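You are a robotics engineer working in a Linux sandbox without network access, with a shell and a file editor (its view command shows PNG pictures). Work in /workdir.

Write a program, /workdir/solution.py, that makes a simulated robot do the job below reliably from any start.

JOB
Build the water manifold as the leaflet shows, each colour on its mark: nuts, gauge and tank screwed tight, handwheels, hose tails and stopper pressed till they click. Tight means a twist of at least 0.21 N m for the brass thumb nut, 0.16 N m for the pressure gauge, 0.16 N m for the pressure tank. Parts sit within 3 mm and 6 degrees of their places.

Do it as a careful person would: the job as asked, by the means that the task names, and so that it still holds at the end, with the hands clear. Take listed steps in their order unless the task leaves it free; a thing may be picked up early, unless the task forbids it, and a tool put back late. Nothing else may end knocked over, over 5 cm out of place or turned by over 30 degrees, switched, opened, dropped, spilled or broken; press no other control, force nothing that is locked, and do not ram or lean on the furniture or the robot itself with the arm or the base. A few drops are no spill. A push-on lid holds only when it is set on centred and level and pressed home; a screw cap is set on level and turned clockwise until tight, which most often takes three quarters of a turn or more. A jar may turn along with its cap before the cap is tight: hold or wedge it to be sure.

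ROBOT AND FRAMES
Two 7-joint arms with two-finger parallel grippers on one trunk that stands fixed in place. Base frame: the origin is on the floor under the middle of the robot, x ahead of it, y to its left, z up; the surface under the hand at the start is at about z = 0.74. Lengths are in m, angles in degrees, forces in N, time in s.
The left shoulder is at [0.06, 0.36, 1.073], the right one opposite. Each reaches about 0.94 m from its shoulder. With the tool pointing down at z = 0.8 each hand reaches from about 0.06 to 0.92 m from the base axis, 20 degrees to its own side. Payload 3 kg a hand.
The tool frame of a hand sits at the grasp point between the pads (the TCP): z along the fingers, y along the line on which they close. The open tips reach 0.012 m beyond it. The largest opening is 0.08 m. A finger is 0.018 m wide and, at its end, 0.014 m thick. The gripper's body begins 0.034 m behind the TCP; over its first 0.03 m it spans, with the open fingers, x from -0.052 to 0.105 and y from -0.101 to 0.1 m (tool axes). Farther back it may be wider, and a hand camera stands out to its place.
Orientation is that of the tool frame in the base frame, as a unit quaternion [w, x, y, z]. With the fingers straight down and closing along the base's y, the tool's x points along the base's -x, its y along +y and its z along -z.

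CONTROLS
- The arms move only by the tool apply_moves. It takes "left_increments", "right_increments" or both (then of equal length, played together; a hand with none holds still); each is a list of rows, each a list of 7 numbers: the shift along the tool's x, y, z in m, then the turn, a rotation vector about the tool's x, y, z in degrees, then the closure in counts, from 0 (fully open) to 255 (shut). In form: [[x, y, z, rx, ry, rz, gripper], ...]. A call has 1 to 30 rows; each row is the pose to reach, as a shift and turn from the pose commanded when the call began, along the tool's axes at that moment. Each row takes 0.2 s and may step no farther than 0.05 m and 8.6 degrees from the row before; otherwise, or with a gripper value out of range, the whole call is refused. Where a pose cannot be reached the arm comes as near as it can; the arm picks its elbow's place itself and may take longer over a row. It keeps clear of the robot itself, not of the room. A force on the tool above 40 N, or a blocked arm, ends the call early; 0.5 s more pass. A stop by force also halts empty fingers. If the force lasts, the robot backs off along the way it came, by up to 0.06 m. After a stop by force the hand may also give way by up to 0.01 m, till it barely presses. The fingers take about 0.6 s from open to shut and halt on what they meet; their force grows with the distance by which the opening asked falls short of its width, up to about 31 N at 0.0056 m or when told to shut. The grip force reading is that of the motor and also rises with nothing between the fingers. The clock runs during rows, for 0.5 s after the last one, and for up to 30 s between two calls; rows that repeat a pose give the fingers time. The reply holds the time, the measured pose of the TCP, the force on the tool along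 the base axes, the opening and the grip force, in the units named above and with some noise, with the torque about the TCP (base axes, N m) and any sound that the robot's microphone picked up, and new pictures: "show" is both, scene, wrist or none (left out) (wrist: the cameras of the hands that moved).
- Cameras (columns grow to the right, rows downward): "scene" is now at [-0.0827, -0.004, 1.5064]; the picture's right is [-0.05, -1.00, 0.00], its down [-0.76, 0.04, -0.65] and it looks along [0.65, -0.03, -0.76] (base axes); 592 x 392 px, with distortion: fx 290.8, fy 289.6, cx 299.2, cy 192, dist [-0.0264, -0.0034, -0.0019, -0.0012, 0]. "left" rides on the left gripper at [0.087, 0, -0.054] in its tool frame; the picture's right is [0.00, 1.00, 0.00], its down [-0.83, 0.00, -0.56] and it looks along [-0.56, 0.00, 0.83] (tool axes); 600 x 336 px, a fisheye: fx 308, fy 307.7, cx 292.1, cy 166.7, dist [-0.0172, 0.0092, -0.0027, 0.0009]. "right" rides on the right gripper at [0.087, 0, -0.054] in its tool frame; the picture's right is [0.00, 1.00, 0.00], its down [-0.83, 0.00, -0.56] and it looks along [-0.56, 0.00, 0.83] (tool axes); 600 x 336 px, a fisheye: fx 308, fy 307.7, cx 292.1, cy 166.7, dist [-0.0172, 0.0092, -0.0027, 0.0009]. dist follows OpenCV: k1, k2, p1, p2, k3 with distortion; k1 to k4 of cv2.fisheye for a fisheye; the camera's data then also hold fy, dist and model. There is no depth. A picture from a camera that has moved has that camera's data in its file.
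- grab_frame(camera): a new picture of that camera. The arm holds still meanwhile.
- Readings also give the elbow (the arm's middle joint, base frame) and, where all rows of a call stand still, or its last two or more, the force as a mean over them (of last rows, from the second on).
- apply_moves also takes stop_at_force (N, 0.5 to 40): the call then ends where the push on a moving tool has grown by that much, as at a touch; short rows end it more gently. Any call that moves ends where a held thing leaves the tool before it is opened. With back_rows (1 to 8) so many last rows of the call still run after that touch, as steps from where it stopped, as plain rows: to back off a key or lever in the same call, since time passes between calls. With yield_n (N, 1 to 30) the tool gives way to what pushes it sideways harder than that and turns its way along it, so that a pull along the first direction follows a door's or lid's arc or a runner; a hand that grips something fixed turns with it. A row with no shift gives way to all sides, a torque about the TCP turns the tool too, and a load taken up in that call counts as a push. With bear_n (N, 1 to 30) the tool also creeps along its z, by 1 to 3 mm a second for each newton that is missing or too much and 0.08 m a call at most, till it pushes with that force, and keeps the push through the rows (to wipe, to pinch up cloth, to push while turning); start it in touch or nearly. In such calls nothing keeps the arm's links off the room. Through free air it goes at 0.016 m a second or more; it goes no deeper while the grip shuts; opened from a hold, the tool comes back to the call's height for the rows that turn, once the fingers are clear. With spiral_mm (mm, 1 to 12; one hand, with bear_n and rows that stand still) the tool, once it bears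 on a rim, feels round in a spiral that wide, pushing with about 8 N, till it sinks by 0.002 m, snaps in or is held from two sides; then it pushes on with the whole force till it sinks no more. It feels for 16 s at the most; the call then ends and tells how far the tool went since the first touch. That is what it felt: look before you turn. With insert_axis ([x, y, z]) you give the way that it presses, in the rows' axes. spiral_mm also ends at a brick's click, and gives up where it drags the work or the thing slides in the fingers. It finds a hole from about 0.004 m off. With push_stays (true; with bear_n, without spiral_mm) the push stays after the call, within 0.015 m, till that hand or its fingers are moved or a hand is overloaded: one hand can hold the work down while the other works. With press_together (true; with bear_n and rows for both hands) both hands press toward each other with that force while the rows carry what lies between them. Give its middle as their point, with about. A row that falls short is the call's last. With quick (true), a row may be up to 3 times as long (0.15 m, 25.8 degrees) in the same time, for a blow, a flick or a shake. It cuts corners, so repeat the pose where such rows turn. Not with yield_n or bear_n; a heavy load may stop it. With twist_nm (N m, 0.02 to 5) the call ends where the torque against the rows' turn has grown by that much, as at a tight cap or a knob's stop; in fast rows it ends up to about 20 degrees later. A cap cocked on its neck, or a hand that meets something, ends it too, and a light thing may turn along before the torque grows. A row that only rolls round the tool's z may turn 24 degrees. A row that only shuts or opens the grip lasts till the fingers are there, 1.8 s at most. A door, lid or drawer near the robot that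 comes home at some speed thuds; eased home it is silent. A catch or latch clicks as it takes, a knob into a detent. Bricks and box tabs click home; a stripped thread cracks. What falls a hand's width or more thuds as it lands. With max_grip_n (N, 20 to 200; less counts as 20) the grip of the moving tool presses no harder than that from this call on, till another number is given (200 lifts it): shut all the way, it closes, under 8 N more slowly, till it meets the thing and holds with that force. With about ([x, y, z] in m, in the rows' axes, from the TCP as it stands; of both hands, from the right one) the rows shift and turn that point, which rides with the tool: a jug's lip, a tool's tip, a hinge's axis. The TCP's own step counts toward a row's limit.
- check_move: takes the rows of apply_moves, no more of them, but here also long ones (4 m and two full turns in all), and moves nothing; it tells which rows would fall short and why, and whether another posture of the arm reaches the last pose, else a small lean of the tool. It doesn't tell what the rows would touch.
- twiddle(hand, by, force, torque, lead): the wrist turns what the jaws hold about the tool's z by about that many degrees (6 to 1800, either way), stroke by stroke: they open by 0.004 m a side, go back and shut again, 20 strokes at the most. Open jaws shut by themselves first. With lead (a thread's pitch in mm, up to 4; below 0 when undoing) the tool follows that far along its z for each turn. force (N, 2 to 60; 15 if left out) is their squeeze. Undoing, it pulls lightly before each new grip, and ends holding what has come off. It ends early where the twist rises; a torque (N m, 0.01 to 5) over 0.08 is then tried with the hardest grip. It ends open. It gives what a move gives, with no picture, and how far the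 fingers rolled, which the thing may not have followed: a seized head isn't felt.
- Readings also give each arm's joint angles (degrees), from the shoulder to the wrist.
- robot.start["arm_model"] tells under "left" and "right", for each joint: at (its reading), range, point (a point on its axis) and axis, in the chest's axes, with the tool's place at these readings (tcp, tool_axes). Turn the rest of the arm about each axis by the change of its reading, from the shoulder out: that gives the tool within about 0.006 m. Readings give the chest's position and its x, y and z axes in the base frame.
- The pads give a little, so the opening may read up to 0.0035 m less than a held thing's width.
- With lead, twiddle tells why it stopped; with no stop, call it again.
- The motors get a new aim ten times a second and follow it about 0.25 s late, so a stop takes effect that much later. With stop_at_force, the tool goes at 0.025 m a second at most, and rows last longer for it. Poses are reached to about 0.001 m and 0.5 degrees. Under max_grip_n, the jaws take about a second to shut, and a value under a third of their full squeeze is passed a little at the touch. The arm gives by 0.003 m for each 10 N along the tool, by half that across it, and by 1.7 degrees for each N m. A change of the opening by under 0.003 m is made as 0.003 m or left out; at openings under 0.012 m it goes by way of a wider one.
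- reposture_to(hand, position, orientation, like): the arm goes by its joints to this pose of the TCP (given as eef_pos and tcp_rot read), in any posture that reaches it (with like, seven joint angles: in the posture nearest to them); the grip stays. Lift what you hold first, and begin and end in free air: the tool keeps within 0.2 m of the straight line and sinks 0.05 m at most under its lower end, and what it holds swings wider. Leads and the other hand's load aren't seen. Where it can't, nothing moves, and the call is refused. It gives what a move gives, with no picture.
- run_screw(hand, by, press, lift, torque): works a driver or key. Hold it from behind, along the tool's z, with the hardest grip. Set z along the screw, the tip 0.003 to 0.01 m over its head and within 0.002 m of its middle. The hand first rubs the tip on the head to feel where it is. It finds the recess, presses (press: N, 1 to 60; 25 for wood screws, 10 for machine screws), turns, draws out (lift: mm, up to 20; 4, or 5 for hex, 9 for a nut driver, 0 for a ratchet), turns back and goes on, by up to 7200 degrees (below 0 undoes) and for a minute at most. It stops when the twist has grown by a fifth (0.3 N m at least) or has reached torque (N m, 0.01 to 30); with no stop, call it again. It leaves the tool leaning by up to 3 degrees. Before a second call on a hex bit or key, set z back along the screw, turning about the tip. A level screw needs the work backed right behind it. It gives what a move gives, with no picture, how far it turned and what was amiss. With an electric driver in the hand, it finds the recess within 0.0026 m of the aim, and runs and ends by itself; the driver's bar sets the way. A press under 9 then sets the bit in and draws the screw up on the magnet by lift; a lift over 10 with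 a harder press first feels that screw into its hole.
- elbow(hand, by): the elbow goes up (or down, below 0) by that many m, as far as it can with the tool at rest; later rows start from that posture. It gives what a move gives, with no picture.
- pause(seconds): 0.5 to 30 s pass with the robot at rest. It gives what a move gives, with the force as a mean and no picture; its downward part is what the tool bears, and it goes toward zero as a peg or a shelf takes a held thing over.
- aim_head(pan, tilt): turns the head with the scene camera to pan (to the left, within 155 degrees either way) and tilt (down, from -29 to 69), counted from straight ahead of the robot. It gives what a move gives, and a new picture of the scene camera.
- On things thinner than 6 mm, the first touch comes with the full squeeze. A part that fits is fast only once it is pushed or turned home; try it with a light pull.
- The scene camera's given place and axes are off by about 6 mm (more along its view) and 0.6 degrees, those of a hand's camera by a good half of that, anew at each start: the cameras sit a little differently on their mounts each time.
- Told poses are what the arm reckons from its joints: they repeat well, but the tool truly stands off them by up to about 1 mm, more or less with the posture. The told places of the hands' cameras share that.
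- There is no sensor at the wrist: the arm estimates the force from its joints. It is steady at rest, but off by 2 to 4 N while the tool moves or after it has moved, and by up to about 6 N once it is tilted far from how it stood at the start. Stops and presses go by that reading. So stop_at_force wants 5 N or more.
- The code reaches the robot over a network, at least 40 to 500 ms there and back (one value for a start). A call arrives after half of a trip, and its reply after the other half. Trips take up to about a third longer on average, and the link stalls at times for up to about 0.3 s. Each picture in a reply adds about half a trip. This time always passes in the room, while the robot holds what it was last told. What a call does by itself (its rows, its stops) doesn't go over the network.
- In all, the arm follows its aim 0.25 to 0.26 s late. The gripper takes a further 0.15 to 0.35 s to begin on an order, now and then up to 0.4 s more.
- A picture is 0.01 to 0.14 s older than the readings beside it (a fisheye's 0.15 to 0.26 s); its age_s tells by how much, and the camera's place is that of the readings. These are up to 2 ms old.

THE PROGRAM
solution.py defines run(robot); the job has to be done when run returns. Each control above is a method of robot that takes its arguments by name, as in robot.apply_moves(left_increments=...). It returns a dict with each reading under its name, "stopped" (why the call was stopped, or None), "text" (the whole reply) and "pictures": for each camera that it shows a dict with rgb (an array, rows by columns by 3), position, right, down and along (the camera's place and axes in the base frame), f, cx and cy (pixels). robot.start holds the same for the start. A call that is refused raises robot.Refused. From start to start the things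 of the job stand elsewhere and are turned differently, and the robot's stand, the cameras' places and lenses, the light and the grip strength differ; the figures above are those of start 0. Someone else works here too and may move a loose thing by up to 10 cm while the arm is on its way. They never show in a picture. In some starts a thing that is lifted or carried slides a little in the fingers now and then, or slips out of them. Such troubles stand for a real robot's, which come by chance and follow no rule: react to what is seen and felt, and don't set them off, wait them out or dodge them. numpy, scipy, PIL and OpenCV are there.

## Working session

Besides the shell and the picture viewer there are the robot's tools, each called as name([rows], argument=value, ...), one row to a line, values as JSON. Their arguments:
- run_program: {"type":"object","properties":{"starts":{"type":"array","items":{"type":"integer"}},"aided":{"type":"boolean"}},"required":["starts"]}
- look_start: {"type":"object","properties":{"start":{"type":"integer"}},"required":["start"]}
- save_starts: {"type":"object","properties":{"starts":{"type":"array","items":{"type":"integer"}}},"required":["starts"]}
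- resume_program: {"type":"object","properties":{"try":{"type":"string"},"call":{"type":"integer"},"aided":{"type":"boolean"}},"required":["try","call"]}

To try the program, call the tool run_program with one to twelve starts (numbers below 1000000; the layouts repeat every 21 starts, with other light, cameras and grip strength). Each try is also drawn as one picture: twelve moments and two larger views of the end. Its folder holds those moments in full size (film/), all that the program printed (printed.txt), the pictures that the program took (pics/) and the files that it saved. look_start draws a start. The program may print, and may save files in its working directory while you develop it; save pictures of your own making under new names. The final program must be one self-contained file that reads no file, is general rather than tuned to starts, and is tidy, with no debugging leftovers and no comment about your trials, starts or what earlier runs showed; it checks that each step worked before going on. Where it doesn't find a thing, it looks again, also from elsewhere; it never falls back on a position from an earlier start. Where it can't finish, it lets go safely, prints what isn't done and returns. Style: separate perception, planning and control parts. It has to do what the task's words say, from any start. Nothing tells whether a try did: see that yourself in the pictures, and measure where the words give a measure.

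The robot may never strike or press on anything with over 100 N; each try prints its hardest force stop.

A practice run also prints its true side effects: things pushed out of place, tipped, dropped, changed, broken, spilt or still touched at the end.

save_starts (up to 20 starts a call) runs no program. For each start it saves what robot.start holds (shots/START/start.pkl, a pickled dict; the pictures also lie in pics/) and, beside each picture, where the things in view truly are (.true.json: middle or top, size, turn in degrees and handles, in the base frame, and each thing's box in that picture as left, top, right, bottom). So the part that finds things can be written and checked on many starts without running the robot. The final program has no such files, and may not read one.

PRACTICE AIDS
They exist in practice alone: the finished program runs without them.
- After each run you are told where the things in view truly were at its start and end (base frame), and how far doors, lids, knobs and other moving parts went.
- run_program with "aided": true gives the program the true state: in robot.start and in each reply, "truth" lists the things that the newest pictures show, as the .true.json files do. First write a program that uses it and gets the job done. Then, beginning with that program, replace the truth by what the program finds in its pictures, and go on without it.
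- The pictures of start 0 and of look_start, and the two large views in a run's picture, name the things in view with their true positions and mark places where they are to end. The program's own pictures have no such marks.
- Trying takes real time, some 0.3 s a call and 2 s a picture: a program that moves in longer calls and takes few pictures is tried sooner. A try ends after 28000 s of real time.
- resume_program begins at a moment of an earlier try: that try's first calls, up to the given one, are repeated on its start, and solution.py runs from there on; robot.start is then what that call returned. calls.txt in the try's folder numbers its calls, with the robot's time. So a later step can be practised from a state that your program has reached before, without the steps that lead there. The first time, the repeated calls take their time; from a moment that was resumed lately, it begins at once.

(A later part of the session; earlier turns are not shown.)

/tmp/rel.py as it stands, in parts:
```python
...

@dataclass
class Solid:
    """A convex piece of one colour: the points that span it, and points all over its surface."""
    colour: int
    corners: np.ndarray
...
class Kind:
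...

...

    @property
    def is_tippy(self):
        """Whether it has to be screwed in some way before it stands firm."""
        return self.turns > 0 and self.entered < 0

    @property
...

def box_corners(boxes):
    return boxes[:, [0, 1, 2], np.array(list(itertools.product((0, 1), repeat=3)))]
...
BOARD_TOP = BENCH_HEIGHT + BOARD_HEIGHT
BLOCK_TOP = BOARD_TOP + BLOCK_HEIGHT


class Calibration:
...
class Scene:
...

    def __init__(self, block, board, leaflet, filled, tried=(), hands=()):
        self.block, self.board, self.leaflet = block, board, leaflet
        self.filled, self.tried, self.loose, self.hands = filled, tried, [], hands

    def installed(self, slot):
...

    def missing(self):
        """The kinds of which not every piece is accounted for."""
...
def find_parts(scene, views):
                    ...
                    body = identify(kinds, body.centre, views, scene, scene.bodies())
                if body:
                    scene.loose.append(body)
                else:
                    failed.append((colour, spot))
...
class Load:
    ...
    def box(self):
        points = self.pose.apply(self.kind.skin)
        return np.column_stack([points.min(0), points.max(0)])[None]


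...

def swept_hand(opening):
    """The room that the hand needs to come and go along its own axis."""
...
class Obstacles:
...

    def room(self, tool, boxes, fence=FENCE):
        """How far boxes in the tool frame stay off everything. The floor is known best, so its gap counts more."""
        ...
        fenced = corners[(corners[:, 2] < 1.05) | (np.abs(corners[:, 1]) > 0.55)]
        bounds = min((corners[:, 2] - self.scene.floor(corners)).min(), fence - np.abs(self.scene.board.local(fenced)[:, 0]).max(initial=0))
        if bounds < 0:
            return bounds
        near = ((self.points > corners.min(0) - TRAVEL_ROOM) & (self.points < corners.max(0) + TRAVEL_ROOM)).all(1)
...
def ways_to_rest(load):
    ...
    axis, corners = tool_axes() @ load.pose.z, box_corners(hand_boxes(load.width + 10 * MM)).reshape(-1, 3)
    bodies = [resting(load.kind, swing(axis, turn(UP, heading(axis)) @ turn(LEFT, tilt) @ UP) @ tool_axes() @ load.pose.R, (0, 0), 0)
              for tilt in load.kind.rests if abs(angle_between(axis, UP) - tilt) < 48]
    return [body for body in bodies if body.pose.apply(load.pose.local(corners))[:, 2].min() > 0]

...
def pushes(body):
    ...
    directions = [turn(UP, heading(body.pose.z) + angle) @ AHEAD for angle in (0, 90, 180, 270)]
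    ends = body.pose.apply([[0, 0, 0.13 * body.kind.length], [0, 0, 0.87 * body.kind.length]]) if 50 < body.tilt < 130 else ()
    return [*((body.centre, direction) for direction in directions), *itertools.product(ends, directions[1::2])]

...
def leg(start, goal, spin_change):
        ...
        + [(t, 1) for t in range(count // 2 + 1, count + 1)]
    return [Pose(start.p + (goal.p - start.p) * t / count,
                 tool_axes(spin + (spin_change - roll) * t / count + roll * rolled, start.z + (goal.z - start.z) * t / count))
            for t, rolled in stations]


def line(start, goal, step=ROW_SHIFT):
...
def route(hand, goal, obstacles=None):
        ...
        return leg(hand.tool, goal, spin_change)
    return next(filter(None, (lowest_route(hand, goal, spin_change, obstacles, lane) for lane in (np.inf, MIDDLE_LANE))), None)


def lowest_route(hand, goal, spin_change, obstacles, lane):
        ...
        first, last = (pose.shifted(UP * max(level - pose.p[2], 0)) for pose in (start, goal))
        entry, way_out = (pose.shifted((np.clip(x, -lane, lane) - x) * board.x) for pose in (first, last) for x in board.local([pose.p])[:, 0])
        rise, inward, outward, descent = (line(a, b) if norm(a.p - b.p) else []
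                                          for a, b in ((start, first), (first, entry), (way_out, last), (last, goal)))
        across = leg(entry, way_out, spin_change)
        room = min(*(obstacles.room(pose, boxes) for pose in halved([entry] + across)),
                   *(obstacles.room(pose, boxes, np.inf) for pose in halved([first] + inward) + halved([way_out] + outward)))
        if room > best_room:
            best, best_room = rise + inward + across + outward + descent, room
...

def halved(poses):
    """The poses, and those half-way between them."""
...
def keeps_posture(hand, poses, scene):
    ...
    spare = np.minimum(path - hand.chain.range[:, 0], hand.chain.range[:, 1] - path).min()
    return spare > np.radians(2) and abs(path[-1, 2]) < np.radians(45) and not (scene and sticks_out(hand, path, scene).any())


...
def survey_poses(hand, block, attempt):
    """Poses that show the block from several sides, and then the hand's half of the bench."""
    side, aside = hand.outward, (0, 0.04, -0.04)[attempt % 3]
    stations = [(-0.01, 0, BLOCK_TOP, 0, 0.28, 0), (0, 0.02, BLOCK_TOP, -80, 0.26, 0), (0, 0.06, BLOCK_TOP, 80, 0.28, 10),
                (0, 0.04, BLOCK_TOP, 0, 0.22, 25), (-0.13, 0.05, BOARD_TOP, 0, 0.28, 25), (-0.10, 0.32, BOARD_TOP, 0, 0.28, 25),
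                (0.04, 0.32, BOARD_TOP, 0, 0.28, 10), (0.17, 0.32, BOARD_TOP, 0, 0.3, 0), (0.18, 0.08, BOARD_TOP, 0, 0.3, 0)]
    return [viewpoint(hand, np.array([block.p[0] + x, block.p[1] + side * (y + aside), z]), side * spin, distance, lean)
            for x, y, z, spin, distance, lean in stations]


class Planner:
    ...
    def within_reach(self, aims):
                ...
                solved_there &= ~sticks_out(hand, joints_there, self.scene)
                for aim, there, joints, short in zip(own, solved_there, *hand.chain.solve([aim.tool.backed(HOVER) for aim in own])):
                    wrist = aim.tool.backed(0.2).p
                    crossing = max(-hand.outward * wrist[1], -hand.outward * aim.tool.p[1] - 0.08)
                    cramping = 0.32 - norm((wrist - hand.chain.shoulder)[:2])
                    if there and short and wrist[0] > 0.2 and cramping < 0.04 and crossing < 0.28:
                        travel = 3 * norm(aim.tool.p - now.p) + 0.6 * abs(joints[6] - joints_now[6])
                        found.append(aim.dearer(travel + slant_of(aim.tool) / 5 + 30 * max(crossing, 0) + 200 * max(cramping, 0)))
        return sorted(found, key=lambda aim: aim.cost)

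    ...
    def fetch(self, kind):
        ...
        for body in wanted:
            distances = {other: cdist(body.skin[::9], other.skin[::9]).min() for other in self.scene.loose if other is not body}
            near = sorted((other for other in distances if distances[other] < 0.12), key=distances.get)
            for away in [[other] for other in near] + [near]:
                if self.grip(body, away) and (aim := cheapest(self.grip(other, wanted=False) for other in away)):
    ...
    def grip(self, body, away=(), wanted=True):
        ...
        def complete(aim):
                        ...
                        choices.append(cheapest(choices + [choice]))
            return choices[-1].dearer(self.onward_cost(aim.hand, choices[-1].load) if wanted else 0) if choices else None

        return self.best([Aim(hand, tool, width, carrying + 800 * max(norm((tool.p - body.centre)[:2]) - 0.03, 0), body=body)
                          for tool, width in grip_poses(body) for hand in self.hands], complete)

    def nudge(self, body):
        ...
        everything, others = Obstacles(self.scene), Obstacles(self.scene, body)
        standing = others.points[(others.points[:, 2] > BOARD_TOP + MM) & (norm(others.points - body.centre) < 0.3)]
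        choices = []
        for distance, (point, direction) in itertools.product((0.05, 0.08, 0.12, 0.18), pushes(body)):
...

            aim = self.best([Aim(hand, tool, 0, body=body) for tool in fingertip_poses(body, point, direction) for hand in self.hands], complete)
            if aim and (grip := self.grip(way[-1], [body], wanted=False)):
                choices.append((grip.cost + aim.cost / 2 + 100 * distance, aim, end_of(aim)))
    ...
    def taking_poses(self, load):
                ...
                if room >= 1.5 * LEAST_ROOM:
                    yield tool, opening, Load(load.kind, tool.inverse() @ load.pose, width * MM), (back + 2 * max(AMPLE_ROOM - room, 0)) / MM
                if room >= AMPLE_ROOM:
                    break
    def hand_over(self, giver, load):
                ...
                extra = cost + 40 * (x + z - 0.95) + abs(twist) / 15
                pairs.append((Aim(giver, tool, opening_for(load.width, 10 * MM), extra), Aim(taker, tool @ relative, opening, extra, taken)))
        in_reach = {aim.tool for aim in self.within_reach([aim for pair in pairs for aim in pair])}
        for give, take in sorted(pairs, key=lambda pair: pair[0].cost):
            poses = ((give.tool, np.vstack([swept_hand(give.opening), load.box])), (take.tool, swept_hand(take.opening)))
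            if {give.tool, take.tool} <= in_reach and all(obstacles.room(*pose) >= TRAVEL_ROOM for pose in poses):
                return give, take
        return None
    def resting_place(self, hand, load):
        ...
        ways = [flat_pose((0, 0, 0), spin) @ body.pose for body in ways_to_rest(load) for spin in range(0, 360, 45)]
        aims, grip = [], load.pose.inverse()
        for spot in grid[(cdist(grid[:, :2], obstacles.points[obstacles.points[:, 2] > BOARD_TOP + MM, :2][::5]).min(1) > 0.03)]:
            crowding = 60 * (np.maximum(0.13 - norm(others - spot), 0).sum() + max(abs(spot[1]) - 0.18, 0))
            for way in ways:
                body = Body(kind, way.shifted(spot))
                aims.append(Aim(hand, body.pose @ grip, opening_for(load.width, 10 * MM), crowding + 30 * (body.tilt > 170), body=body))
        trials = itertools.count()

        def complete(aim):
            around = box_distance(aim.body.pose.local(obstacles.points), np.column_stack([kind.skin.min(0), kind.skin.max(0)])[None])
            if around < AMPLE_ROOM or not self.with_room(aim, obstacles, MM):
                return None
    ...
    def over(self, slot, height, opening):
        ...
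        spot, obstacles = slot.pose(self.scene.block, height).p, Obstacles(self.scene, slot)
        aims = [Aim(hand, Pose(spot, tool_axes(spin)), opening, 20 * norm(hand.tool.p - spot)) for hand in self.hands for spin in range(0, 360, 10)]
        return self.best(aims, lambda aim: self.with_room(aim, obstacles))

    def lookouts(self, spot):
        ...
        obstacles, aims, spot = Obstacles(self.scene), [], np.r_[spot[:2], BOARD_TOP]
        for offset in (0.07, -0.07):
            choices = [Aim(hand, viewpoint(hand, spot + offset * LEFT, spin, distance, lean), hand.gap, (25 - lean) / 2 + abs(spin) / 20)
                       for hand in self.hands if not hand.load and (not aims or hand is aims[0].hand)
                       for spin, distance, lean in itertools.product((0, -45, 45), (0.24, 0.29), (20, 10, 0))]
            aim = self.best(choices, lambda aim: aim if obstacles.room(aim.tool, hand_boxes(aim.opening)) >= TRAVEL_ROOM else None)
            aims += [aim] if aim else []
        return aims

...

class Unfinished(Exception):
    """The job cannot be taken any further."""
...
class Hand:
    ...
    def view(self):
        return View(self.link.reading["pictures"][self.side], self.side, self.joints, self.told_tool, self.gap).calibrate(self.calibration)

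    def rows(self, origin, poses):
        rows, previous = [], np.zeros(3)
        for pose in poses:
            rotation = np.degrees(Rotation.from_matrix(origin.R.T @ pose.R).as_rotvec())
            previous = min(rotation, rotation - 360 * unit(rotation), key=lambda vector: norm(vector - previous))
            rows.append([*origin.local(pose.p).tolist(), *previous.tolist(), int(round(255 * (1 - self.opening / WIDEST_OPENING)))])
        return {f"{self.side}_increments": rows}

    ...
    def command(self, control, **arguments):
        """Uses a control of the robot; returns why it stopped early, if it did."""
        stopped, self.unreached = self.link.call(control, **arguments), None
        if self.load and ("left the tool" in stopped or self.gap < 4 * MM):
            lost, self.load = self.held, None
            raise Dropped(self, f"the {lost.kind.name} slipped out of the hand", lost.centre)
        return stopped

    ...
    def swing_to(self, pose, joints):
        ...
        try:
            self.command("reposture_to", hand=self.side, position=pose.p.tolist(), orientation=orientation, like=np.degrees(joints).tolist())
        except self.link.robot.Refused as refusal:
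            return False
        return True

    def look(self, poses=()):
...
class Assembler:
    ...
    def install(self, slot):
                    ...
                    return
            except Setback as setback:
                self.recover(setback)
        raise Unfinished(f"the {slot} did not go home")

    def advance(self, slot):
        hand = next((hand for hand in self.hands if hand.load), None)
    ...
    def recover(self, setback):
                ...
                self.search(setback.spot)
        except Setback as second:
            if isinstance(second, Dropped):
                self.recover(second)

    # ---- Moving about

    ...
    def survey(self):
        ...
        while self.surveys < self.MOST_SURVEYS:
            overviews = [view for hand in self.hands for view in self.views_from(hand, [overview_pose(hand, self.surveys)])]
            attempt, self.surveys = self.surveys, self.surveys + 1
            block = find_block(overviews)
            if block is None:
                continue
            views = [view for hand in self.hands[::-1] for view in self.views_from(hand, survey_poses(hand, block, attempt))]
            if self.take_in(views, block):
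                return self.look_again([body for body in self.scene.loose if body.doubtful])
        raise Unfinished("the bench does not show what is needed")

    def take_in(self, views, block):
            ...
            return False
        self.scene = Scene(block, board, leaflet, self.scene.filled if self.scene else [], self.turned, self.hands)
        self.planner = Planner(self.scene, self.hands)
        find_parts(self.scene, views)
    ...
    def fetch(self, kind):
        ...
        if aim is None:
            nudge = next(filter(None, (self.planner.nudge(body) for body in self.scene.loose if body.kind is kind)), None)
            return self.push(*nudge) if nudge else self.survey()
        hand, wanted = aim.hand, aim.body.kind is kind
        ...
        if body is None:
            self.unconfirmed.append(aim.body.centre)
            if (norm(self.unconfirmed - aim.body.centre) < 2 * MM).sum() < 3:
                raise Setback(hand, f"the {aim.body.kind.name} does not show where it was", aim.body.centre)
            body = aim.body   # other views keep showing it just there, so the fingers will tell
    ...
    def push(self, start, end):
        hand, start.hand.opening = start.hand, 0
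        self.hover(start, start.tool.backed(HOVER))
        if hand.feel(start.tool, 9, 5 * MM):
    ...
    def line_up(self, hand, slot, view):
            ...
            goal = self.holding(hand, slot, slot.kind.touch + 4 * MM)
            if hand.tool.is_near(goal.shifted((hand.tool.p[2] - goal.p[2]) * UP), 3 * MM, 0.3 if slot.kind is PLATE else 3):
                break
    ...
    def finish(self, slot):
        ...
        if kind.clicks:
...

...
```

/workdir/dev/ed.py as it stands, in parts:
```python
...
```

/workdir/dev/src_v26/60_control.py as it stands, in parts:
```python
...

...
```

```bash
cd /workdir; cat > /tmp/tidy2.py <<'EOF'
exec(open('/workdir/dev/ed.py').read())
sub('50','''        bounds = min((corners[:, 2] - self.scene.floor(corners)).min(), fence - np.abs(self.scene.board.local(fenced)[:, 0]).max(initial=0))
''','''        bounds = min((corners[:, 2] - self.scene.floor(corners)).min(),
                     fence - np.abs(self.scene.board.local(fenced)[:, 0]).max(initial=0))
''')
sub('50','''    bodies = [resting(load.kind, swing(axis, turn(UP, heading(axis)) @ turn(LEFT, tilt) @ UP) @ tool_axes() @ load.pose.R, (0, 0), 0)
              for tilt in load.kind.rests if abs(angle_between(axis, UP) - tilt) < 48]
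''','''    rotations = [swing(axis, turn(UP, heading(axis)) @ turn(LEFT, tilt) @ UP)
                 for tilt in load.kind.rests if abs(angle_between(axis, UP) - tilt) < 48]
    bodies = [resting(load.kind, rotation @ tool_axes() @ load.pose.R, (0, 0), 0) for rotation in rotations]
''')
sub('50','''    ends = body.pose.apply([[0, 0, 0.13 * body.kind.length], [0, 0, 0.87 * body.kind.length]]) if 50 < body.tilt < 130 else ()
''','''    ends = body.pose.apply(np.outer((0.13, 0.87), body.kind.length * UP)) if 50 < body.tilt < 130 else ()
''')
sub('50','''    return [Pose(start.p + (goal.p - start.p) * t / count,
                 tool_axes(spin + (spin_change - roll) * t / count + roll * rolled, start.z + (goal.z - start.z) * t / count))
            for t, rolled in stations]
''','''    return [Pose(start.p + (goal.p - start.p) * t / count,
                 tool_axes(spin + (spin_change - roll) * t / count + roll * rolled,
                           start.z + (goal.z - start.z) * t / count))
            for t, rolled in stations]
''')
sub('50','''    return next(filter(None, (lowest_route(hand, goal, spin_change, obstacles, lane) for lane in (np.inf, MIDDLE_LANE))), None)
''','''    return first_found(lowest_route(hand, goal, spin_change, obstacles, lane) for lane in (np.inf, MIDDLE_LANE))
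''')
sub('50','''def swept_hand(opening):''','''def first_found(results):
    return next(filter(None, results), None)


def swept_hand(opening):''')
sub('50','''        entry, way_out = (pose.shifted((np.clip(x, -lane, lane) - x) * board.x) for pose in (first, last) for x in board.local([pose.p])[:, 0])
''','''        entry, way_out = in_lane(first, board, lane), in_lane(last, board, lane)
''')
sub('50','''        room = min(*(obstacles.room(pose, boxes) for pose in halved([entry] + across)),
                   *(obstacles.room(pose, boxes, np.inf) for pose in halved([first] + inward) + halved([way_out] + outward)))
''','''        detours = halved([first] + inward) + halved([way_out] + outward)
        room = min(*(obstacles.room(pose, boxes) for pose in halved([entry] + across)),
                   *(obstacles.room(pose, boxes, np.inf) for pose in detours))
''')
sub('50','''def halved(poses):''','''def in_lane(pose, board, lane):
    across = board.local(pose.p)[0]
    return pose.shifted((np.clip(across, -lane, lane) - across) * board.x)


def halved(poses):''')
sub('50','''    return spare > np.radians(2) and abs(path[-1, 2]) < np.radians(45) and not (scene and sticks_out(hand, path, scene).any())
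''','''    kept_in = scene is None or not sticks_out(hand, path, scene).any()
    return spare > np.radians(2) and abs(path[-1, 2]) < np.radians(45) and kept_in
''')
sub('50','''    side, aside = hand.outward, (0, 0.04, -0.04)[attempt % 3]
    stations = [(-0.01, 0, BLOCK_TOP, 0, 0.28, 0), (0, 0.02, BLOCK_TOP, -80, 0.26, 0), (0, 0.06, BLOCK_TOP, 80, 0.28, 10),
                (0, 0.04, BLOCK_TOP, 0, 0.22, 25), (-0.13, 0.05, BOARD_TOP, 0, 0.28, 25), (-0.10, 0.32, BOARD_TOP, 0, 0.28, 25),
                (0.04, 0.32, BOARD_TOP, 0, 0.28, 10), (0.17, 0.32, BOARD_TOP, 0, 0.3, 0), (0.18, 0.08, BOARD_TOP, 0, 0.3, 0)]
    return [viewpoint(hand, np.array([block.p[0] + x, block.p[1] + side * (y + aside), z]), side * spin, distance, lean)
            for x, y, z, spin, distance, lean in stations]
''','''    side, aside = hand.outward, (0, 0.04, -0.04)[attempt % 3]
    return [viewpoint(hand, np.array([block.p[0] + x, block.p[1] + side * (y + aside), z]), side * spin, distance, lean)
            for x, y, z, spin, distance, lean in SURVEY_STATIONS]
''')
sub('50','''

@dataclass
class Load:''','''
# Where a hand looks, ahead of the block and outward from it, at what height, and with what spin, distance and lean.
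SURVEY_STATIONS = (
    (-0.01, 0, BLOCK_TOP, 0, 0.28, 0), (0, 0.02, BLOCK_TOP, -80, 0.26, 0), (0, 0.06, BLOCK_TOP, 80, 0.28, 10),
    (0, 0.04, BLOCK_TOP, 0, 0.22, 25), (-0.13, 0.05, BOARD_TOP, 0, 0.28, 25), (-0.10, 0.32, BOARD_TOP, 0, 0.28, 25),
    (0.04, 0.32, BOARD_TOP, 0, 0.28, 10), (0.17, 0.32, BOARD_TOP, 0, 0.3, 0), (0.18, 0.08, BOARD_TOP, 0, 0.3, 0))


@dataclass
class Load:''')
sub('50','''                for aim, there, joints, short in zip(own, solved_there, *hand.chain.solve([aim.tool.backed(HOVER) for aim in own])):
''','''                joints_short, solved_short = hand.chain.solve([aim.tool.backed(HOVER) for aim in own])
                for aim, joints, solved in zip(own, joints_short, solved_there & solved_short):
''')
sub('50','''                    if there and short and wrist[0] > 0.2 and cramping < 0.04 and crossing < 0.28:
''','''                    if solved and wrist[0] > 0.2 and cramping < 0.04 and crossing < 0.28:
''')
sub('50','''                        found.append(aim.dearer(travel + slant_of(aim.tool) / 5 + 30 * max(crossing, 0) + 200 * max(cramping, 0)))
''','''                        strain = slant_of(aim.tool) / 5 + 30 * max(crossing, 0) + 200 * max(cramping, 0)
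                        found.append(aim.dearer(travel + strain))
''')
sub('50','''            distances = {other: cdist(body.skin[::9], other.skin[::9]).min() for other in self.scene.loose if other is not body}
''','''            distances = {other: cdist(body.skin[::9], other.skin[::9]).min()
                         for other in self.scene.loose if other is not body}
''')
sub('50','''            return choices[-1].dearer(self.onward_cost(aim.hand, choices[-1].load) if wanted else 0) if choices else None

        return self.best([Aim(hand, tool, width, carrying + 800 * max(norm((tool.p - body.centre)[:2]) - 0.03, 0), body=body)
                          for tool, width in grip_poses(body) for hand in self.hands], complete)
''','''            if not choices:
                return None
            return choices[-1].dearer(self.onward_cost(aim.hand, choices[-1].load) if wanted else 0)

        def off_balance(tool):
            return 800 * max(norm((tool.p - body.centre)[:2]) - 0.03, 0)

        return self.best([Aim(hand, tool, width, carrying + off_balance(tool), body=body)
                          for tool, width in grip_poses(body) for hand in self.hands], complete)
''')
sub('50','''            aim = self.best([Aim(hand, tool, 0, body=body) for tool in fingertip_poses(body, point, direction) for hand in self.hands], complete)
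''','''            tools = fingertip_poses(body, point, direction)
            aim = self.best([Aim(hand, tool, 0, body=body) for tool in tools for hand in self.hands], complete)
''')
sub('50','''                    yield tool, opening, Load(load.kind, tool.inverse() @ load.pose, width * MM), (back + 2 * max(AMPLE_ROOM - room, 0)) / MM
''','''                    taken = Load(load.kind, tool.inverse() @ load.pose, width * MM)
                    yield tool, opening, taken, (back + 2 * max(AMPLE_ROOM - room, 0)) / MM
''')
sub('50','''                pairs.append((Aim(giver, tool, opening_for(load.width, 10 * MM), extra), Aim(taker, tool @ relative, opening, extra, taken)))
''','''                pairs.append((Aim(giver, tool, opening_for(load.width, 10 * MM), extra),
                              Aim(taker, tool @ relative, opening, extra, taken)))
''')
sub('50','''            poses = ((give.tool, np.vstack([swept_hand(give.opening), load.box])), (take.tool, swept_hand(take.opening)))
            if {give.tool, take.tool} <= in_reach and all(obstacles.room(*pose) >= TRAVEL_ROOM for pose in poses):
''','''            needs = ((give.tool, np.vstack([swept_hand(give.opening), load.box])),
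                     (take.tool, swept_hand(take.opening)))
            if {give.tool, take.tool} <= in_reach and all(obstacles.room(*need) >= TRAVEL_ROOM for need in needs):
''')
sub('50','''        aims, grip = [], load.pose.inverse()
        for spot in grid[(cdist(grid[:, :2], obstacles.points[obstacles.points[:, 2] > BOARD_TOP + MM, :2][::5]).min(1) > 0.03)]:
''','''        aims, grip, opening = [], load.pose.inverse(), opening_for(load.width, 10 * MM)
        for spot in grid[cdist(grid[:, :2], obstacles.standing[::5, :2]).min(1) > 0.03]:
''')
sub('50','''                aims.append(Aim(hand, body.pose @ grip, opening_for(load.width, 10 * MM), crowding + 30 * (body.tilt > 170), body=body))
        trials = itertools.count()
''','''                aims.append(Aim(hand, body.pose @ grip, opening, crowding + 30 * (body.tilt > 170), body=body))
        trials, box = itertools.count(), box_round(kind.skin)
''')
sub('50','''            around = box_distance(aim.body.pose.local(obstacles.points), np.column_stack([kind.skin.min(0), kind.skin.max(0)])[None])
''','''            around = box_distance(aim.body.pose.local(obstacles.points), box)
''')
sub('50','''        points = self.pose.apply(self.kind.skin)
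        return np.column_stack([points.min(0), points.max(0)])[None]
''','''        return box_round(self.pose.apply(self.kind.skin))
''')
sub('20','''def box_corners(boxes):''','''def box_round(points):
    return np.column_stack([points.min(0), points.max(0)])[None]


def box_corners(boxes):''')
sub('50','''    def room(self, tool, boxes, fence=FENCE):''','''    @property
    def standing(self):
        return self.points[self.points[:, 2] > BOARD_TOP + MM]

    def room(self, tool, boxes, fence=FENCE):''')
sub('50','''        standing = others.points[(others.points[:, 2] > BOARD_TOP + MM) & (norm(others.points - body.centre) < 0.3)]
''','''        standing = others.standing[norm(others.standing - body.centre) < 0.3]
''')
sub('50','''        aims = [Aim(hand, Pose(spot, tool_axes(spin)), opening, 20 * norm(hand.tool.p - spot)) for hand in self.hands for spin in range(0, 360, 10)]
''','''        aims = [Aim(hand, Pose(spot, tool_axes(spin)), opening, 20 * norm(hand.tool.p - spot))
                for hand in self.hands for spin in range(0, 360, 10)]
''')
sub('50','''        for offset in (0.07, -0.07):
            choices = [Aim(hand, viewpoint(hand, spot + offset * LEFT, spin, distance, lean), hand.gap, (25 - lean) / 2 + abs(spin) / 20)
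''','''
        def if_clear(aim):
            return aim if obstacles.room(aim.tool, hand_boxes(aim.opening)) >= TRAVEL_ROOM else None

        for target in (spot + 0.07 * LEFT, spot - 0.07 * LEFT):
            choices = [Aim(hand, viewpoint(hand, target, spin, distance, lean), hand.gap, abs(spin) / 20 - lean / 2)
''')
sub('50','''            aim = self.best(choices, lambda aim: aim if obstacles.room(aim.tool, hand_boxes(aim.opening)) >= TRAVEL_ROOM else None)
            aims += [aim] if aim else []
''','''            if aim := self.best(choices, if_clear):
                aims.append(aim)
''')
# ---- control
sub('60','''        return View(self.link.reading["pictures"][self.side], self.side, self.joints, self.told_tool, self.gap).calibrate(self.calibration)
''','''        picture = self.link.reading["pictures"][self.side]
        return View(picture, self.side, self.joints, self.told_tool, self.gap).calibrate(self.calibration)
''')
sub('60','''        rows, previous = [], np.zeros(3)
''','''        rows, previous, closure = [], np.zeros(3), int(round(255 * (1 - self.opening / WIDEST_OPENING)))
''')
sub('60','''            rows.append([*origin.local(pose.p).tolist(), *previous.tolist(), int(round(255 * (1 - self.opening / WIDEST_OPENING)))])
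''','''            rows.append([*origin.local(pose.p).tolist(), *previous.tolist(), closure])
''')
sub('60','''            self.command("reposture_to", hand=self.side, position=pose.p.tolist(), orientation=orientation, like=np.degrees(joints).tolist())
        except self.link.robot.Refused as refusal:
            say("REFUSED", refusal)  #DBG
''','''            self.command("reposture_to", hand=self.side, position=pose.p.tolist(), orientation=orientation,
                         like=np.degrees(joints).tolist())
        except self.link.robot.Refused:
            say("REFUSED", sys.exception())  #DBG
''')
sub('60','''            overviews = [view for hand in self.hands for view in self.views_from(hand, [overview_pose(hand, self.surveys)])]
            attempt, self.surveys = self.surveys, self.surveys + 1
            block = find_block(overviews)
            if block is None:
                continue
            views = [view for hand in self.hands[::-1] for view in self.views_from(hand, survey_poses(hand, block, attempt))]
''','''            attempt, self.surveys = self.surveys, self.surveys + 1
            views = [view for hand in self.hands for view in self.views_from(hand, [overview_pose(hand, attempt)])]
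            block = find_block(views)
            if block is None:
                continue
            views = [view for hand in self.hands[::-1]
                     for view in self.views_from(hand, survey_poses(hand, block, attempt))]
''')
sub('60','''            nudge = next(filter(None, (self.planner.nudge(body) for body in self.scene.loose if body.kind is kind)), None)
''','''            nudge = first_found(self.planner.nudge(body) for body in self.scene.loose if body.kind is kind)
''')
sub('60','''            if hand.tool.is_near(goal.shifted((hand.tool.p[2] - goal.p[2]) * UP), 3 * MM, 0.3 if slot.kind is PLATE else 3):
''','''            over_goal = goal.shifted((hand.tool.p[2] - goal.p[2]) * UP)
            if hand.tool.is_near(over_goal, 3 * MM, 0.3 if slot.kind is PLATE else 3):
''')
sub('60','''            return self.inspect(slot, aim.hand.look(line(aim.hand.tool, aim.hand.tool.backed(0.05)))) < SEAT_TOLERANCE and tight
''','''            view = aim.hand.look(line(aim.hand.tool, aim.hand.tool.backed(0.05)))
            return self.inspect(slot, view) < SEAT_TOLERANCE and tight
''')
sub('60','''            goal = Pose(slot.pose(self.scene.block, height + tcp).p, tool_axes(spin_of(hand.tool.R))) @ hand.calibration.fingers
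''','''            place = slot.pose(self.scene.block, height + tcp).p
            goal = Pose(place, tool_axes(spin_of(hand.tool.R))) @ hand.calibration.fingers
''')
sub('60','''            except Setback as setback:
                say("SETBACK in looking", setback)  #DBG
                if isinstance(setback, Dropped):
                    raise
''','''            except Dropped:
                raise
            except Setback:
                say("SETBACK in looking", sys.exception())  #DBG
                continue
''')
sub('60','''        except Setback as second:
            say("SETBACK in recovery", second)  #DBG
            if isinstance(second, Dropped):
                self.recover(second)
''','''        except Setback as further:
            say("SETBACK in recovery", further)  #DBG
            if isinstance(further, Dropped):
                self.recover(further)
''')
sub('60','''        hand, start.hand.opening = start.hand, 0
''','''        hand = start.hand
        hand.opening = 0
''')
s=open('/workdir/dev/debug.py').read().replace('import pickle, time,','import sys, pickle, time,'); open('/workdir/dev/debug.py','w').write(s)
EOF
python3 /tmp/tidy2.py; python3 dev/build.py release out=/tmp/rel.py; awk 'length($0)>120 {print NR": "$0}' /tmp/rel.py; sed -n 1,60p dev/t_plan.py; cat dev/lib.py | head -60
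```

```text
2404 lines
exec(open('/workdir/dev/lib.py').read())
class FakeHand:
    def __init__(s,side,chain):
        s.side,s.chain,s.load,s.gap=side,chain,None,0.08; s.outward=1 if side=='left' else -1
        s.camera=Pose([0.087,0,-0.054],axes_from([-0.5627,0,0.8267],[-0.8267,0,-0.5627])); s.park()
    def go(s,p): s.tool=p; s.joints=s.chain.solve([p])[0][0]
    def park(s): s.go(parking_pose(s))
def desc(a): return '%s (%.2f %.2f %.3f) spin %.0f tilt %.0f open %.0f cost %.0f'%(a.hand.side[0].upper(),*a.tool.p,spin_of(a.tool.R),slant_of(a.tool),a.opening*1000,a.cost)
def simulate(S,H,verbose=True):
    P=Planner(S,H); stats=dict(ho=0,relay=0,fail=[],rows=0)
    def travel(h,goal):
        r=route(h,goal,Obstacles(S))
        if r is None: print('      NO ROUTE',h.side,h.tool.p,goal.p,Obstacles(S).room(h.tool,hand_boxes(h.gap)),Obstacles(S).room(goal,hand_boxes(h.gap))); stats['fail'].append('route')
        else:
            stats['rows']+=len(r)
            for a,b in zip([h.tool]+r,r):
                ang=np.degrees(Rotation.from_matrix(a.R.T@b.R).magnitude()); d=norm(a.p-b.p)
                assert d<0.0495 and (ang<8.55 or (ang<23.9 and d<1e-9 and angle_between(a.z,b.z)<1e-2)),(ang,d)
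            assert r[-1].is_near(goal,1e-6,0.01)
            if not h.chain.solve(r)[1].all(): J,ok=h.chain.solve(r); print('      path leaves the reach',h.side,h.tool.p,goal.p,ok.astype(int),np.degrees(J[~ok][len(J[~ok])//2]).round())
        h.go(goal)
    for slot in SLOTS:
        P.start_afresh(); log=[]; t0=time.time(); odd=False
        for it in range(12):
            h=next((h for h in H if h.load),None)
            if h is None:
                a=P.fetch(slot.kind)
                if a is None:
                    t1=time.time(); n=next(filter(None,(P.nudge(b) for b in S.loose if b.kind is slot.kind)),None); odd=True
                    if not n: log.append('NO GRIP'); break
                    log.append('PUSH %.0fs '%(time.time()-t1)+desc(n[0])+' by %s yaw %.0f>%.0f'%((n[1].tool.p-n[0].tool.p)*1000,heading(n[0].body.pose.z),heading(n[1].body.pose.z))); S.loose.remove(n[0].body); S.loose.append(n[1].body); continue
                log.append('pick %s t%.0f slant %.0f '%('' if a.body.kind is slot.kind else a.body.kind.name,a.body.tilt,angle_between(a.load.pose.z,-UP))+desc(a))
                a.hand.gap=a.opening; travel(a.hand,a.tool.backed(HOVER)); S.loose.remove(a.body); a.hand.load=a.load; a.hand.gap=a.load.width; a.hand.go(a.tool.shifted(0.025*UP)); P.other(a.hand).park()
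                odd|=slant_of(a.tool)>20 or a.opening-a.load.width<0.012
            elif h.load.kind is slot.kind and (a:=P.seating(h,h.load)):
                log.append('seat '+desc(a)); travel(h,a.tool.shifted(UP*(slot.kind.touch-slot.kind.entered+0.015))); h.load=None; S.filled.append(slot); h.go(a.tool.backed(0.05)); odd|=slant_of(a.tool)>8
                k=slot.kind
                if k.clicks or k.turns:
                    o=P.over(slot,k.seated+k.length+FINGER_REACH,0) if k.clicks else P.over(slot,k.seated+k.grips[0][0]*MM+0.002,k.grips[0][1]*MM+0.01)
                    if o is None: log.append('NO FASTEN'); odd=True
                break
            elif h.load.kind is slot.kind and (m:=P.hand_over(h,h.load)):
                log.append('over '+desc(m[0])+' > '+desc(m[1])); travel(h,m[0].tool); travel(m[1].hand,m[1].tool.backed(0.05)); h.load=None; h.park(); m[1].hand.load=m[1].load; m[1].hand.go(m[1].tool); m[1].hand.gap=m[1].load.width; stats['ho']+=1
            else:
                a=P.resting_place(h,h.load); odd=True
                if a is None: log.append('NO REST'); break
                log.append('rest t%.0f '%a.body.tilt+desc(a)); travel(h,a.tool.shifted(0.02*UP)); h.load=None; S.loose.append(a.body); h.go(a.tool.backed(HOVER)); stats['relay']+=1
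        if slot not in S.filled:
            stats['fail'].append(slot.kind.name); S.filled.append(slot); odd=True
            for h in H: h.load=None
            w=[b for b in S.loose if b.kind is slot.kind]
            if w and 'NO GRIP' in log: print('   ',[(b.centre,b.tilt,heading(b.pose.z)) for b in w]); S.loose.remove(w[0])
        if verbose or odd: print('  %-16s %.1fs'%(slot.kind.name,time.time()-t0),' | '.join(log))
    return stats
if __name__=='__main__':
    for st in map(int,sys.argv[2:]) if sys.argv[2:] else STARTS:
        S=load_scene(st); C=chains(pickle.load(open(f'/workdir/shots/{st}/start.pkl','rb'))); H=[FakeHand(k,C[k]) for k in SIDES]
        print('==',st); t=time.time(); print('  ',simulate(S,H,sys.argv[1]=='v'),'%.0fs'%(time.time()-t))
import glob,pickle,time,sys,os
VERBOSE=[False]
def say(*a):
    if VERBOSE[0]: print(*a)
def keep(*a,**k): pass
for f in sorted(glob.glob('/workdir/dev/src/*.py')): exec(compile(open(f).read(),f,'exec'))
sys.path.insert(0,'/workdir')
from sheet import sheet
STARTS=(0,1,3,4,5,6,7,9,10,13,15,16)
def told(r,s): return Pose(r[s+'_eef_pos'],Rotation.from_quat(r[s+'_tcp_rot'],scalar_first=True).as_matrix())
def mkview(r,s): return View(r['pictures'][s],s,np.radians(r[s+'_joint angles']),told(r,s),r[s+'_finger_gap'])
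def dataset(st,run='006'):
    L=pickle.load(open(f'/workdir/runs/{run}_start{st}/log.pkl','rb'))
    return L,[mkview(r,s) for r in L[1:] for s in r.get('pictures',{})]
def draw(view,bodies,gain=1.0,scale=1,colour=(0,255,0)):
    im=cv2.resize(np.clip(view.rgb[:,:,::-1]*float(gain),0,255).astype(np.uint8),None,fx=scale,fy=scale,interpolation=cv2.INTER_CUBIC)
    for b in bodies:
        if view.pose.local(b.centre)[2]<0.02: continue
        for u,v in (view.project(outline(b,view.pose.p,spacing=0.0015)[0])+0.5)*scale-0.5:
            if 0<=u<im.shape[1]-1 and 0<=v<im.shape[0]-1: im[int(round(v)),int(round(u))]=colour
    return im
COL=np.array([[0,0,255],[255,0,0],[0,255,255],[0,0,0],[255,255,255],[0,0,0],[80,130,190],[40,110,60],[0,0,0]],float)
def classes(odds):
    p=(odds+1)/2; p[...,GREY]=0; p[...,HOLE]=0; p[...,WOOD]*=1-p[...,BLACK]; p[...,BENCH]*=1-p[...,BLACK]
    return np.clip(p@COL*(np.abs(odds).sum(-1,keepdims=True)>0)+128*(np.abs(odds).sum(-1,keepdims=True)==0),0,255).astype(np.uint8)
def calset(st):
    L,V=dataset(st); P,x=pickle.load(open(f'/workdir/dev/cal{st}.pkl','rb'))
    for v,(p,R) in zip(V,P): v.tool=Pose(p,R)@v.told.inverse()@v.told_tool; v.pose=Pose(p,R)
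    B=flat_pose(x[12:15],np.degrees(x[15])); pts=B.apply([[x*MM,0.003,0] for x in range(-140,141,10)])
    for side in SIDES:
        W=np.median(np.vstack([sample(v.rgb,v.project(pts[None]))[0][v.shows(pts)] for v in V if v.side==side and v.steepness(B.p)<50]),0)
        for v in V:
            if v.side==side: v.white=W
    return L,V,B
np.set_printoptions(precision=2,suppress=True,linewidth=200)
def chains(S):
    chest=Pose(S['chest position'],np.transpose(S['chest axes'])); return {k:Chain(S['arm_model'][k],chest) for k in SIDES}
def calset(st,run='006'):
    L,V=dataset(st,run); C={k:Calibration(c) for k,c in chains(L[0]).items()}
    f=f'/workdir/dev/cache_{run}_{st}.pkl'
    if not os.path.exists(f):
        pose=find_block([V[0],V[9]]); B=calibrate(C,[v for v in V if norm(v.pose.p-pose.p)<0.36],pose).body.pose
        pickle.dump(({k:(c.errors,c.white) for k,c in C.items()},B.p,B.R),open(f,'wb'))
    d,p,R=pickle.load(open(f,'rb'))
    for k in SIDES: C[k].errors,C[k].white=d[k]
    for v in V: v.calibrate(C[v.side])
    return L,V,Pose(p,R),C
TN={'cartridge':'cartridge','tail':'tail','handwheel':'handwheel','stopper':'stopper','nut':'nut','plate':'plate'}
def versus(b,T):
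    k=b.kind.name.split()[-1]; c=[t for t in T if k in t['name']]
    if not c: return 'c=%s tilt %.0f yaw %.0f'%(b.centre,b.tilt,heading(b.pose.z))
    t=min(c,key=lambda t:norm(b.centre-t['centre']))
    return 'd=%s tilt %.0f/%d yaw %.0f/%d'%(((b.centre-t['centre'])*1000).round(1),b.tilt,t['tilt'],heading(b.pose.z),t['yaw'])
def crop(view,bodies,centre,half=45,scale=4,gain=None):
    u,v=view.project(centre); g=gain or 210/view.white.mean()
    im=draw(view,bodies,g,scale); P=np.zeros((im.shape[0]+4*half*scale,im.shape[1]+4*half*scale,3),np.uint8); P[2*half*scale:-2*half*scale,2*half*scale:-2*half*scale]=im
    u,v=int((np.clip(u,0,599)+half)*scale),int((np.clip(v,0,335)+half)*scale); return P[v:v+2*half*scale,u:u+2*half*scale].copy()
def ccrop(view,centre,half=45,scale=4):
    u,v=view.project(centre); im=cv2.copyMakeBorder(classes(view.odds),2*half,2*half,2*half,2*half,0); u,v=int(np.clip(u,0,599)+half),int(np.clip(v,0,335)+half)
    return cv2.resize(im[v:v+2*half,u:u+2*half],None,fx=scale,fy=scale,interpolation=cv2.INTER_NEAREST)
```

```bash
cd /workdir; cat > /tmp/tidy3.py <<'EOF'
exec(open('/workdir/dev/ed.py').read())
sub('60','''class Unfinished(Exception):''','''class Refusal(Setback):
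    """The robot has refused a call, and nothing has moved."""


class Unfinished(Exception):''')
sub('60','''        stopped, self.unreached = self.link.call(control, **arguments), None
        if self.load''','''        try:
            stopped, self.unreached = self.link.call(control, **arguments), None
        except self.link.robot.Refused as refusal:
            raise Refusal(self, f"the robot refused a move: {refusal}") from refusal
        if self.load''')
sub('60','''        except self.link.robot.Refused:
            say("REFUSED", sys.exception())  #DBG
''','''        except Refusal:
            say("REFUSED", sys.exception())  #DBG
''')
sub('60','''    except (Unfinished, Setback, robot.Refused) as trouble:
        print(f"Stopped: {trouble}.")
''','''    except Exception as trouble:   # whatever it is, the hands still have to get clear
        say(traceback.format_exc())  #DBG
        print(f"Stopped: {trouble}.")
''')
sub('60','''                except (Setback, Unfinished) as trouble:
''','''                except (Setback, Unfinished, self.link.robot.Refused) as trouble:
''')
# a detection that close views and the fingers keep denying
sub('40','''    def __init__(self, block, board, leaflet, filled, tried=(), hands=()):
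        self.block, self.board, self.leaflet = block, board, leaflet
        self.filled, self.tried, self.loose, self.hands = filled, tried, [], hands
''','''    def __init__(self, block, board, leaflet, filled, tried=(), hands=(), unconfirmed=()):
        self.block, self.board, self.leaflet = block, board, leaflet
        self.filled, self.tried, self.loose, self.hands = filled, tried, [], hands
        self.unconfirmed = unconfirmed
''')
sub('40','''    def missing(self):''','''    def denials(self, body):
        """How often a close view has failed to show such a part in this very place."""
        return sum(other.kind is body.kind and norm(other.centre - body.centre) < 3 * MM for other in self.unconfirmed)

    def missing(self):''')
sub('40','''                if body:
                    scene.loose.append(body)
''','''                if body and scene.denials(body) < MOST_DENIALS:
                    scene.loose.append(body)
''')
sub('40','''BLOCK_TOP = BOARD_TOP + BLOCK_HEIGHT
''','''BLOCK_TOP = BOARD_TOP + BLOCK_HEIGHT
MOST_DENIALS = 6           # after so many, what looks like a part from afar is taken for something else
''')
sub('60','''        self.scene = Scene(block, board, leaflet, self.scene.filled if self.scene else [], self.turned, self.hands)
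''','''        filled = self.scene.filled if self.scene else []
        self.scene = Scene(block, board, leaflet, filled, self.turned, self.hands, self.unconfirmed)
''')
sub('60','''            self.unconfirmed.append(aim.body.centre)
            if (norm(self.unconfirmed - aim.body.centre) < 2 * MM).sum() < 3:
''','''            self.unconfirmed.append(aim.body)
            if not 3 <= self.scene.denials(aim.body) < MOST_DENIALS:
''')
EOF
python3 /tmp/tidy3.py; python3 dev/build.py release out=/tmp/rel.py; awk 'length($0)>120 {print NR": "$0}' /tmp/rel.py
export OMP_NUM_THREADS=1
sed 's#/workdir/dev/src/#/workdir/dev/src_v26/#' dev/lib.py > /tmp/lib_old.py; sed 's#/workdir/dev/lib.py#/tmp/lib_old.py#' dev/t_plan.py > /tmp/t_plan_old.py
(python3 /tmp/t_plan_old.py v 0 6 9 | sed -E 's/[0-9.]+s\b//g' > /tmp/old.txt) & python3 dev/t_plan.py v 0 6 9 | sed -E 's/[0-9.]+s\b//g' > /tmp/new.txt; wait; diff /tmp/old.txt /tmp/new.txt && echo same; wc /tmp/new.txt; tail -3 /tmp/new.txt; sed -n 60,200p dev/lib.py | cut -c1-200
```

```text
2418 lines
same
   59  2358 10589 /tmp/new.txt
  pressure gauge    pick  t66 slant 90 R (0.78 -0.10 0.756) spin -175 tilt 24 open 33 cost 80 | rest t90 R (0.48 0.00 0.775) spin 180 tilt 0 open 27 cost 1 | pick  t90 slant 90 R (0.48 0.00 0.770) spin -0 tilt 0 open 33 cost 24 | over R (0.50 0.00 0.950) spin 90 tilt 45 open 27 cost 0 > L (0.50 0.02 0.973) spin 90 tilt 45 open 55 cost 0 | seat L (0.64 -0.04 0.838) spin 3 tilt 0 open 55 cost 2
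  pressure tank     pick  t91 slant 91 R (0.73 -0.24 0.774) spin 132 tilt 0 open 66 cost 64 | rest t90 R (0.54 0.06 0.774) spin -45 tilt 1 open 60 cost 11 | pick  t90 slant 90 L (0.54 0.06 0.774) spin -45 tilt 0 open 66 cost 26 | over L (0.50 0.00 0.950) spin -90 tilt 45 open 60 cost 0 > R (0.50 -0.02 0.971) spin -90 tilt 45 open 64 cost 0 | seat R (0.65 -0.31 0.876) spin 72 tilt 0 open 64 cost 3
   {'ho': 6, 'relay': 3, 'fail': [], 'rows': 666} 
    return cv2.resize(im[v:v+2*half,u:u+2*half],None,fx=scale,fy=scale,interpolation=cv2.INTER_NEAREST)
def scene_of(st):
    L,V,B,C=calset(st); board=find_board(V,B); lf=find_leaflet(V,board)
    return L,V,Scene(B,board,lf,[])
def load_scene(st):
    K={k.name:k for k in ROUND_PARTS+[PLATE]}; D=pickle.load(open(f'/workdir/dev/scene{st}.pkl','rb'))
    P={n:Pose(p,R) for n,p,R in D[-3:]}; S=Scene(P['block'],P['board'],P['leaflet'],[]); S.loose=[Body(K[n],Pose(p,R)) for n,p,R in D[:-3]]
    return S
def zoom(view,body,size=300,radius=None,lines=True,roll=True):
    """undistorted, axis-up enlargement with outline"""
    radius=radius or body.kind.radius*1.25; lens=Lens(view.pose.p,body.centre)
    if roll and norm(np.cross(lens.pose.z,body.pose.z))>0.2: lens.pose=Pose(lens.eye,axes_from(lens.pose.z,-body.pose.z))
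    sp=np.linspace(-radius,radius,size); g=lens.pose.apply(np.stack([*np.meshgrid(sp,sp),np.full((size,size),lens.distance)],-1))
    im=cv2.remap(view.rgb,view.project(g).astype(np.float32),None,cv2.INTER_CUBIC)[:,:,::-1].astype(float); im=np.clip(255*(im/max(np.percentile(im,99),60))**0.8,0,255).astype(np.uint8).copy()
    if lines:
        for u,v in ((lens.project(outline(body,view.pose.p,spacing=0.0015)[0])+radius)/(2*radius)*(size-1)).round().astype(int):
            if 0<=u<size-1 and 0<=v<size-1: im[v:v+2,u:u+2]=(0,255,0)
    return im
```

```bash
cd /workdir; export OMP_NUM_THREADS=1; cat > /tmp/t_eq.py <<'EOF'
import sys
exec(open(sys.argv[1]).read())
for st in (4,9):
    L,V=dataset(st); C={k:Calibration(c) for k,c in chains(L[0]).items()}
    pose=find_block([V[0],V[9]]); B=calibrate(C,[v for v in V if norm(v.pose.p-pose.p)<0.36],pose).body.pose
    for v in V: v.calibrate(C[v.side])
    board=find_board(V,B); lf=find_leaflet(V,board); S=Scene(B,board,lf,[]); find_parts(S,V)
    print(B.p*1000,board.p*1000,lf.p*1000,C['left'].errors*1000)
    for b in S.loose: print(b.kind.name,b.centre*1000,b.pose.z,b.doubtful)
EOF
python3 /tmp/t_eq.py /tmp/lib_old.py > /tmp/old.txt 2>&1 & python3 /tmp/t_eq.py dev/lib.py > /tmp/new.txt 2>&1; wait; diff /tmp/old.txt /tmp/new.txt && echo same; wc -l /tmp/new.txt
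python3 - <<'EOF'
import ast,builtins,re
src=open('/tmp/rel.py').read(); t=ast.parse(src)
names=[n.id for n in ast.walk(t) if isinstance(n,ast.Name) and isinstance(n.ctx,ast.Load)]+[n.attr for n in ast.walk(t) if isinstance(n,ast.Attribute)]
# unused definitions
for n in ast.walk(t):
    if isinstance(n,(ast.FunctionDef,ast.ClassDef)) and n.name not in names and not n.name.startswith('__'): print('unused def',n.name)
    if isinstance(n,(ast.Import,ast.ImportFrom)):
        for a in n.names:
            if (a.asname or a.name) not in names: print('unused import',a.name)
for n in t.body:
    if isinstance(n,ast.Assign):
        for x in ast.walk(n):
            if isinstance(x,ast.Name) and isinstance(x.ctx,ast.Store) and x.id not in names: print('unused const',x.id)
for f in ast.walk(t):
    if isinstance(f,ast.FunctionDef):
        st={x.id for x in ast.walk(f) if isinstance(x,ast.Name) and isinstance(x.ctx,ast.Store)}|{a.arg for a in f.args.args}|{h.name for h in ast.walk(f) if isinstance(h,ast.ExceptHandler) and h.name}
        ld={x.id for x in ast.walk(f) if isinstance(x,ast.Name) and isinstance(x.ctx,ast.Load)}
        u=st-ld-{'_','self'}
        if u: print('unused local',f.name,u)
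defined={x.id for x in ast.walk(t) if isinstance(x,ast.Name) and isinstance(x.ctx,ast.Store)}|{n.name for n in ast.walk(t) if isinstance(n,(ast.FunctionDef,ast.ClassDef))}|{a.arg for a in ast.walk(t) if isinstance(a,ast.arg)}|{(a.asname or a.name) for n in ast.walk(t) if isinstance(n,(ast.Import,ast.ImportFrom)) for a in n.names}|{h.name for h in ast.walk(t) if isinstance(h,ast.ExceptHandler)}|set(dir(builtins))
print('undefined',{x.id for x in ast.walk(t) if isinstance(x,ast.Name)}-defined)
EOF
```

```text
same
36 /tmp/new.txt
unused def run
unused local height_of {'slot'}
undefined set()
```

```bash
cd /workdir; python3 - <<'EOF'
exec(open('/workdir/dev/ed.py').read())
import re
p='/workdir/dev/src/60_control.py'; s=open(p).read()
s=s.replace('self.height_of(hand, slot)','self.foot_height(hand)').replace('def height_of(self, hand, slot):','def foot_height(self, hand):')
open(p,'w').write(s)
EOF
grep -n "height_of" dev/src/* dev/debug.py dev/x2.py; python3 dev/build.py dev
```

```text
2519 lines
```

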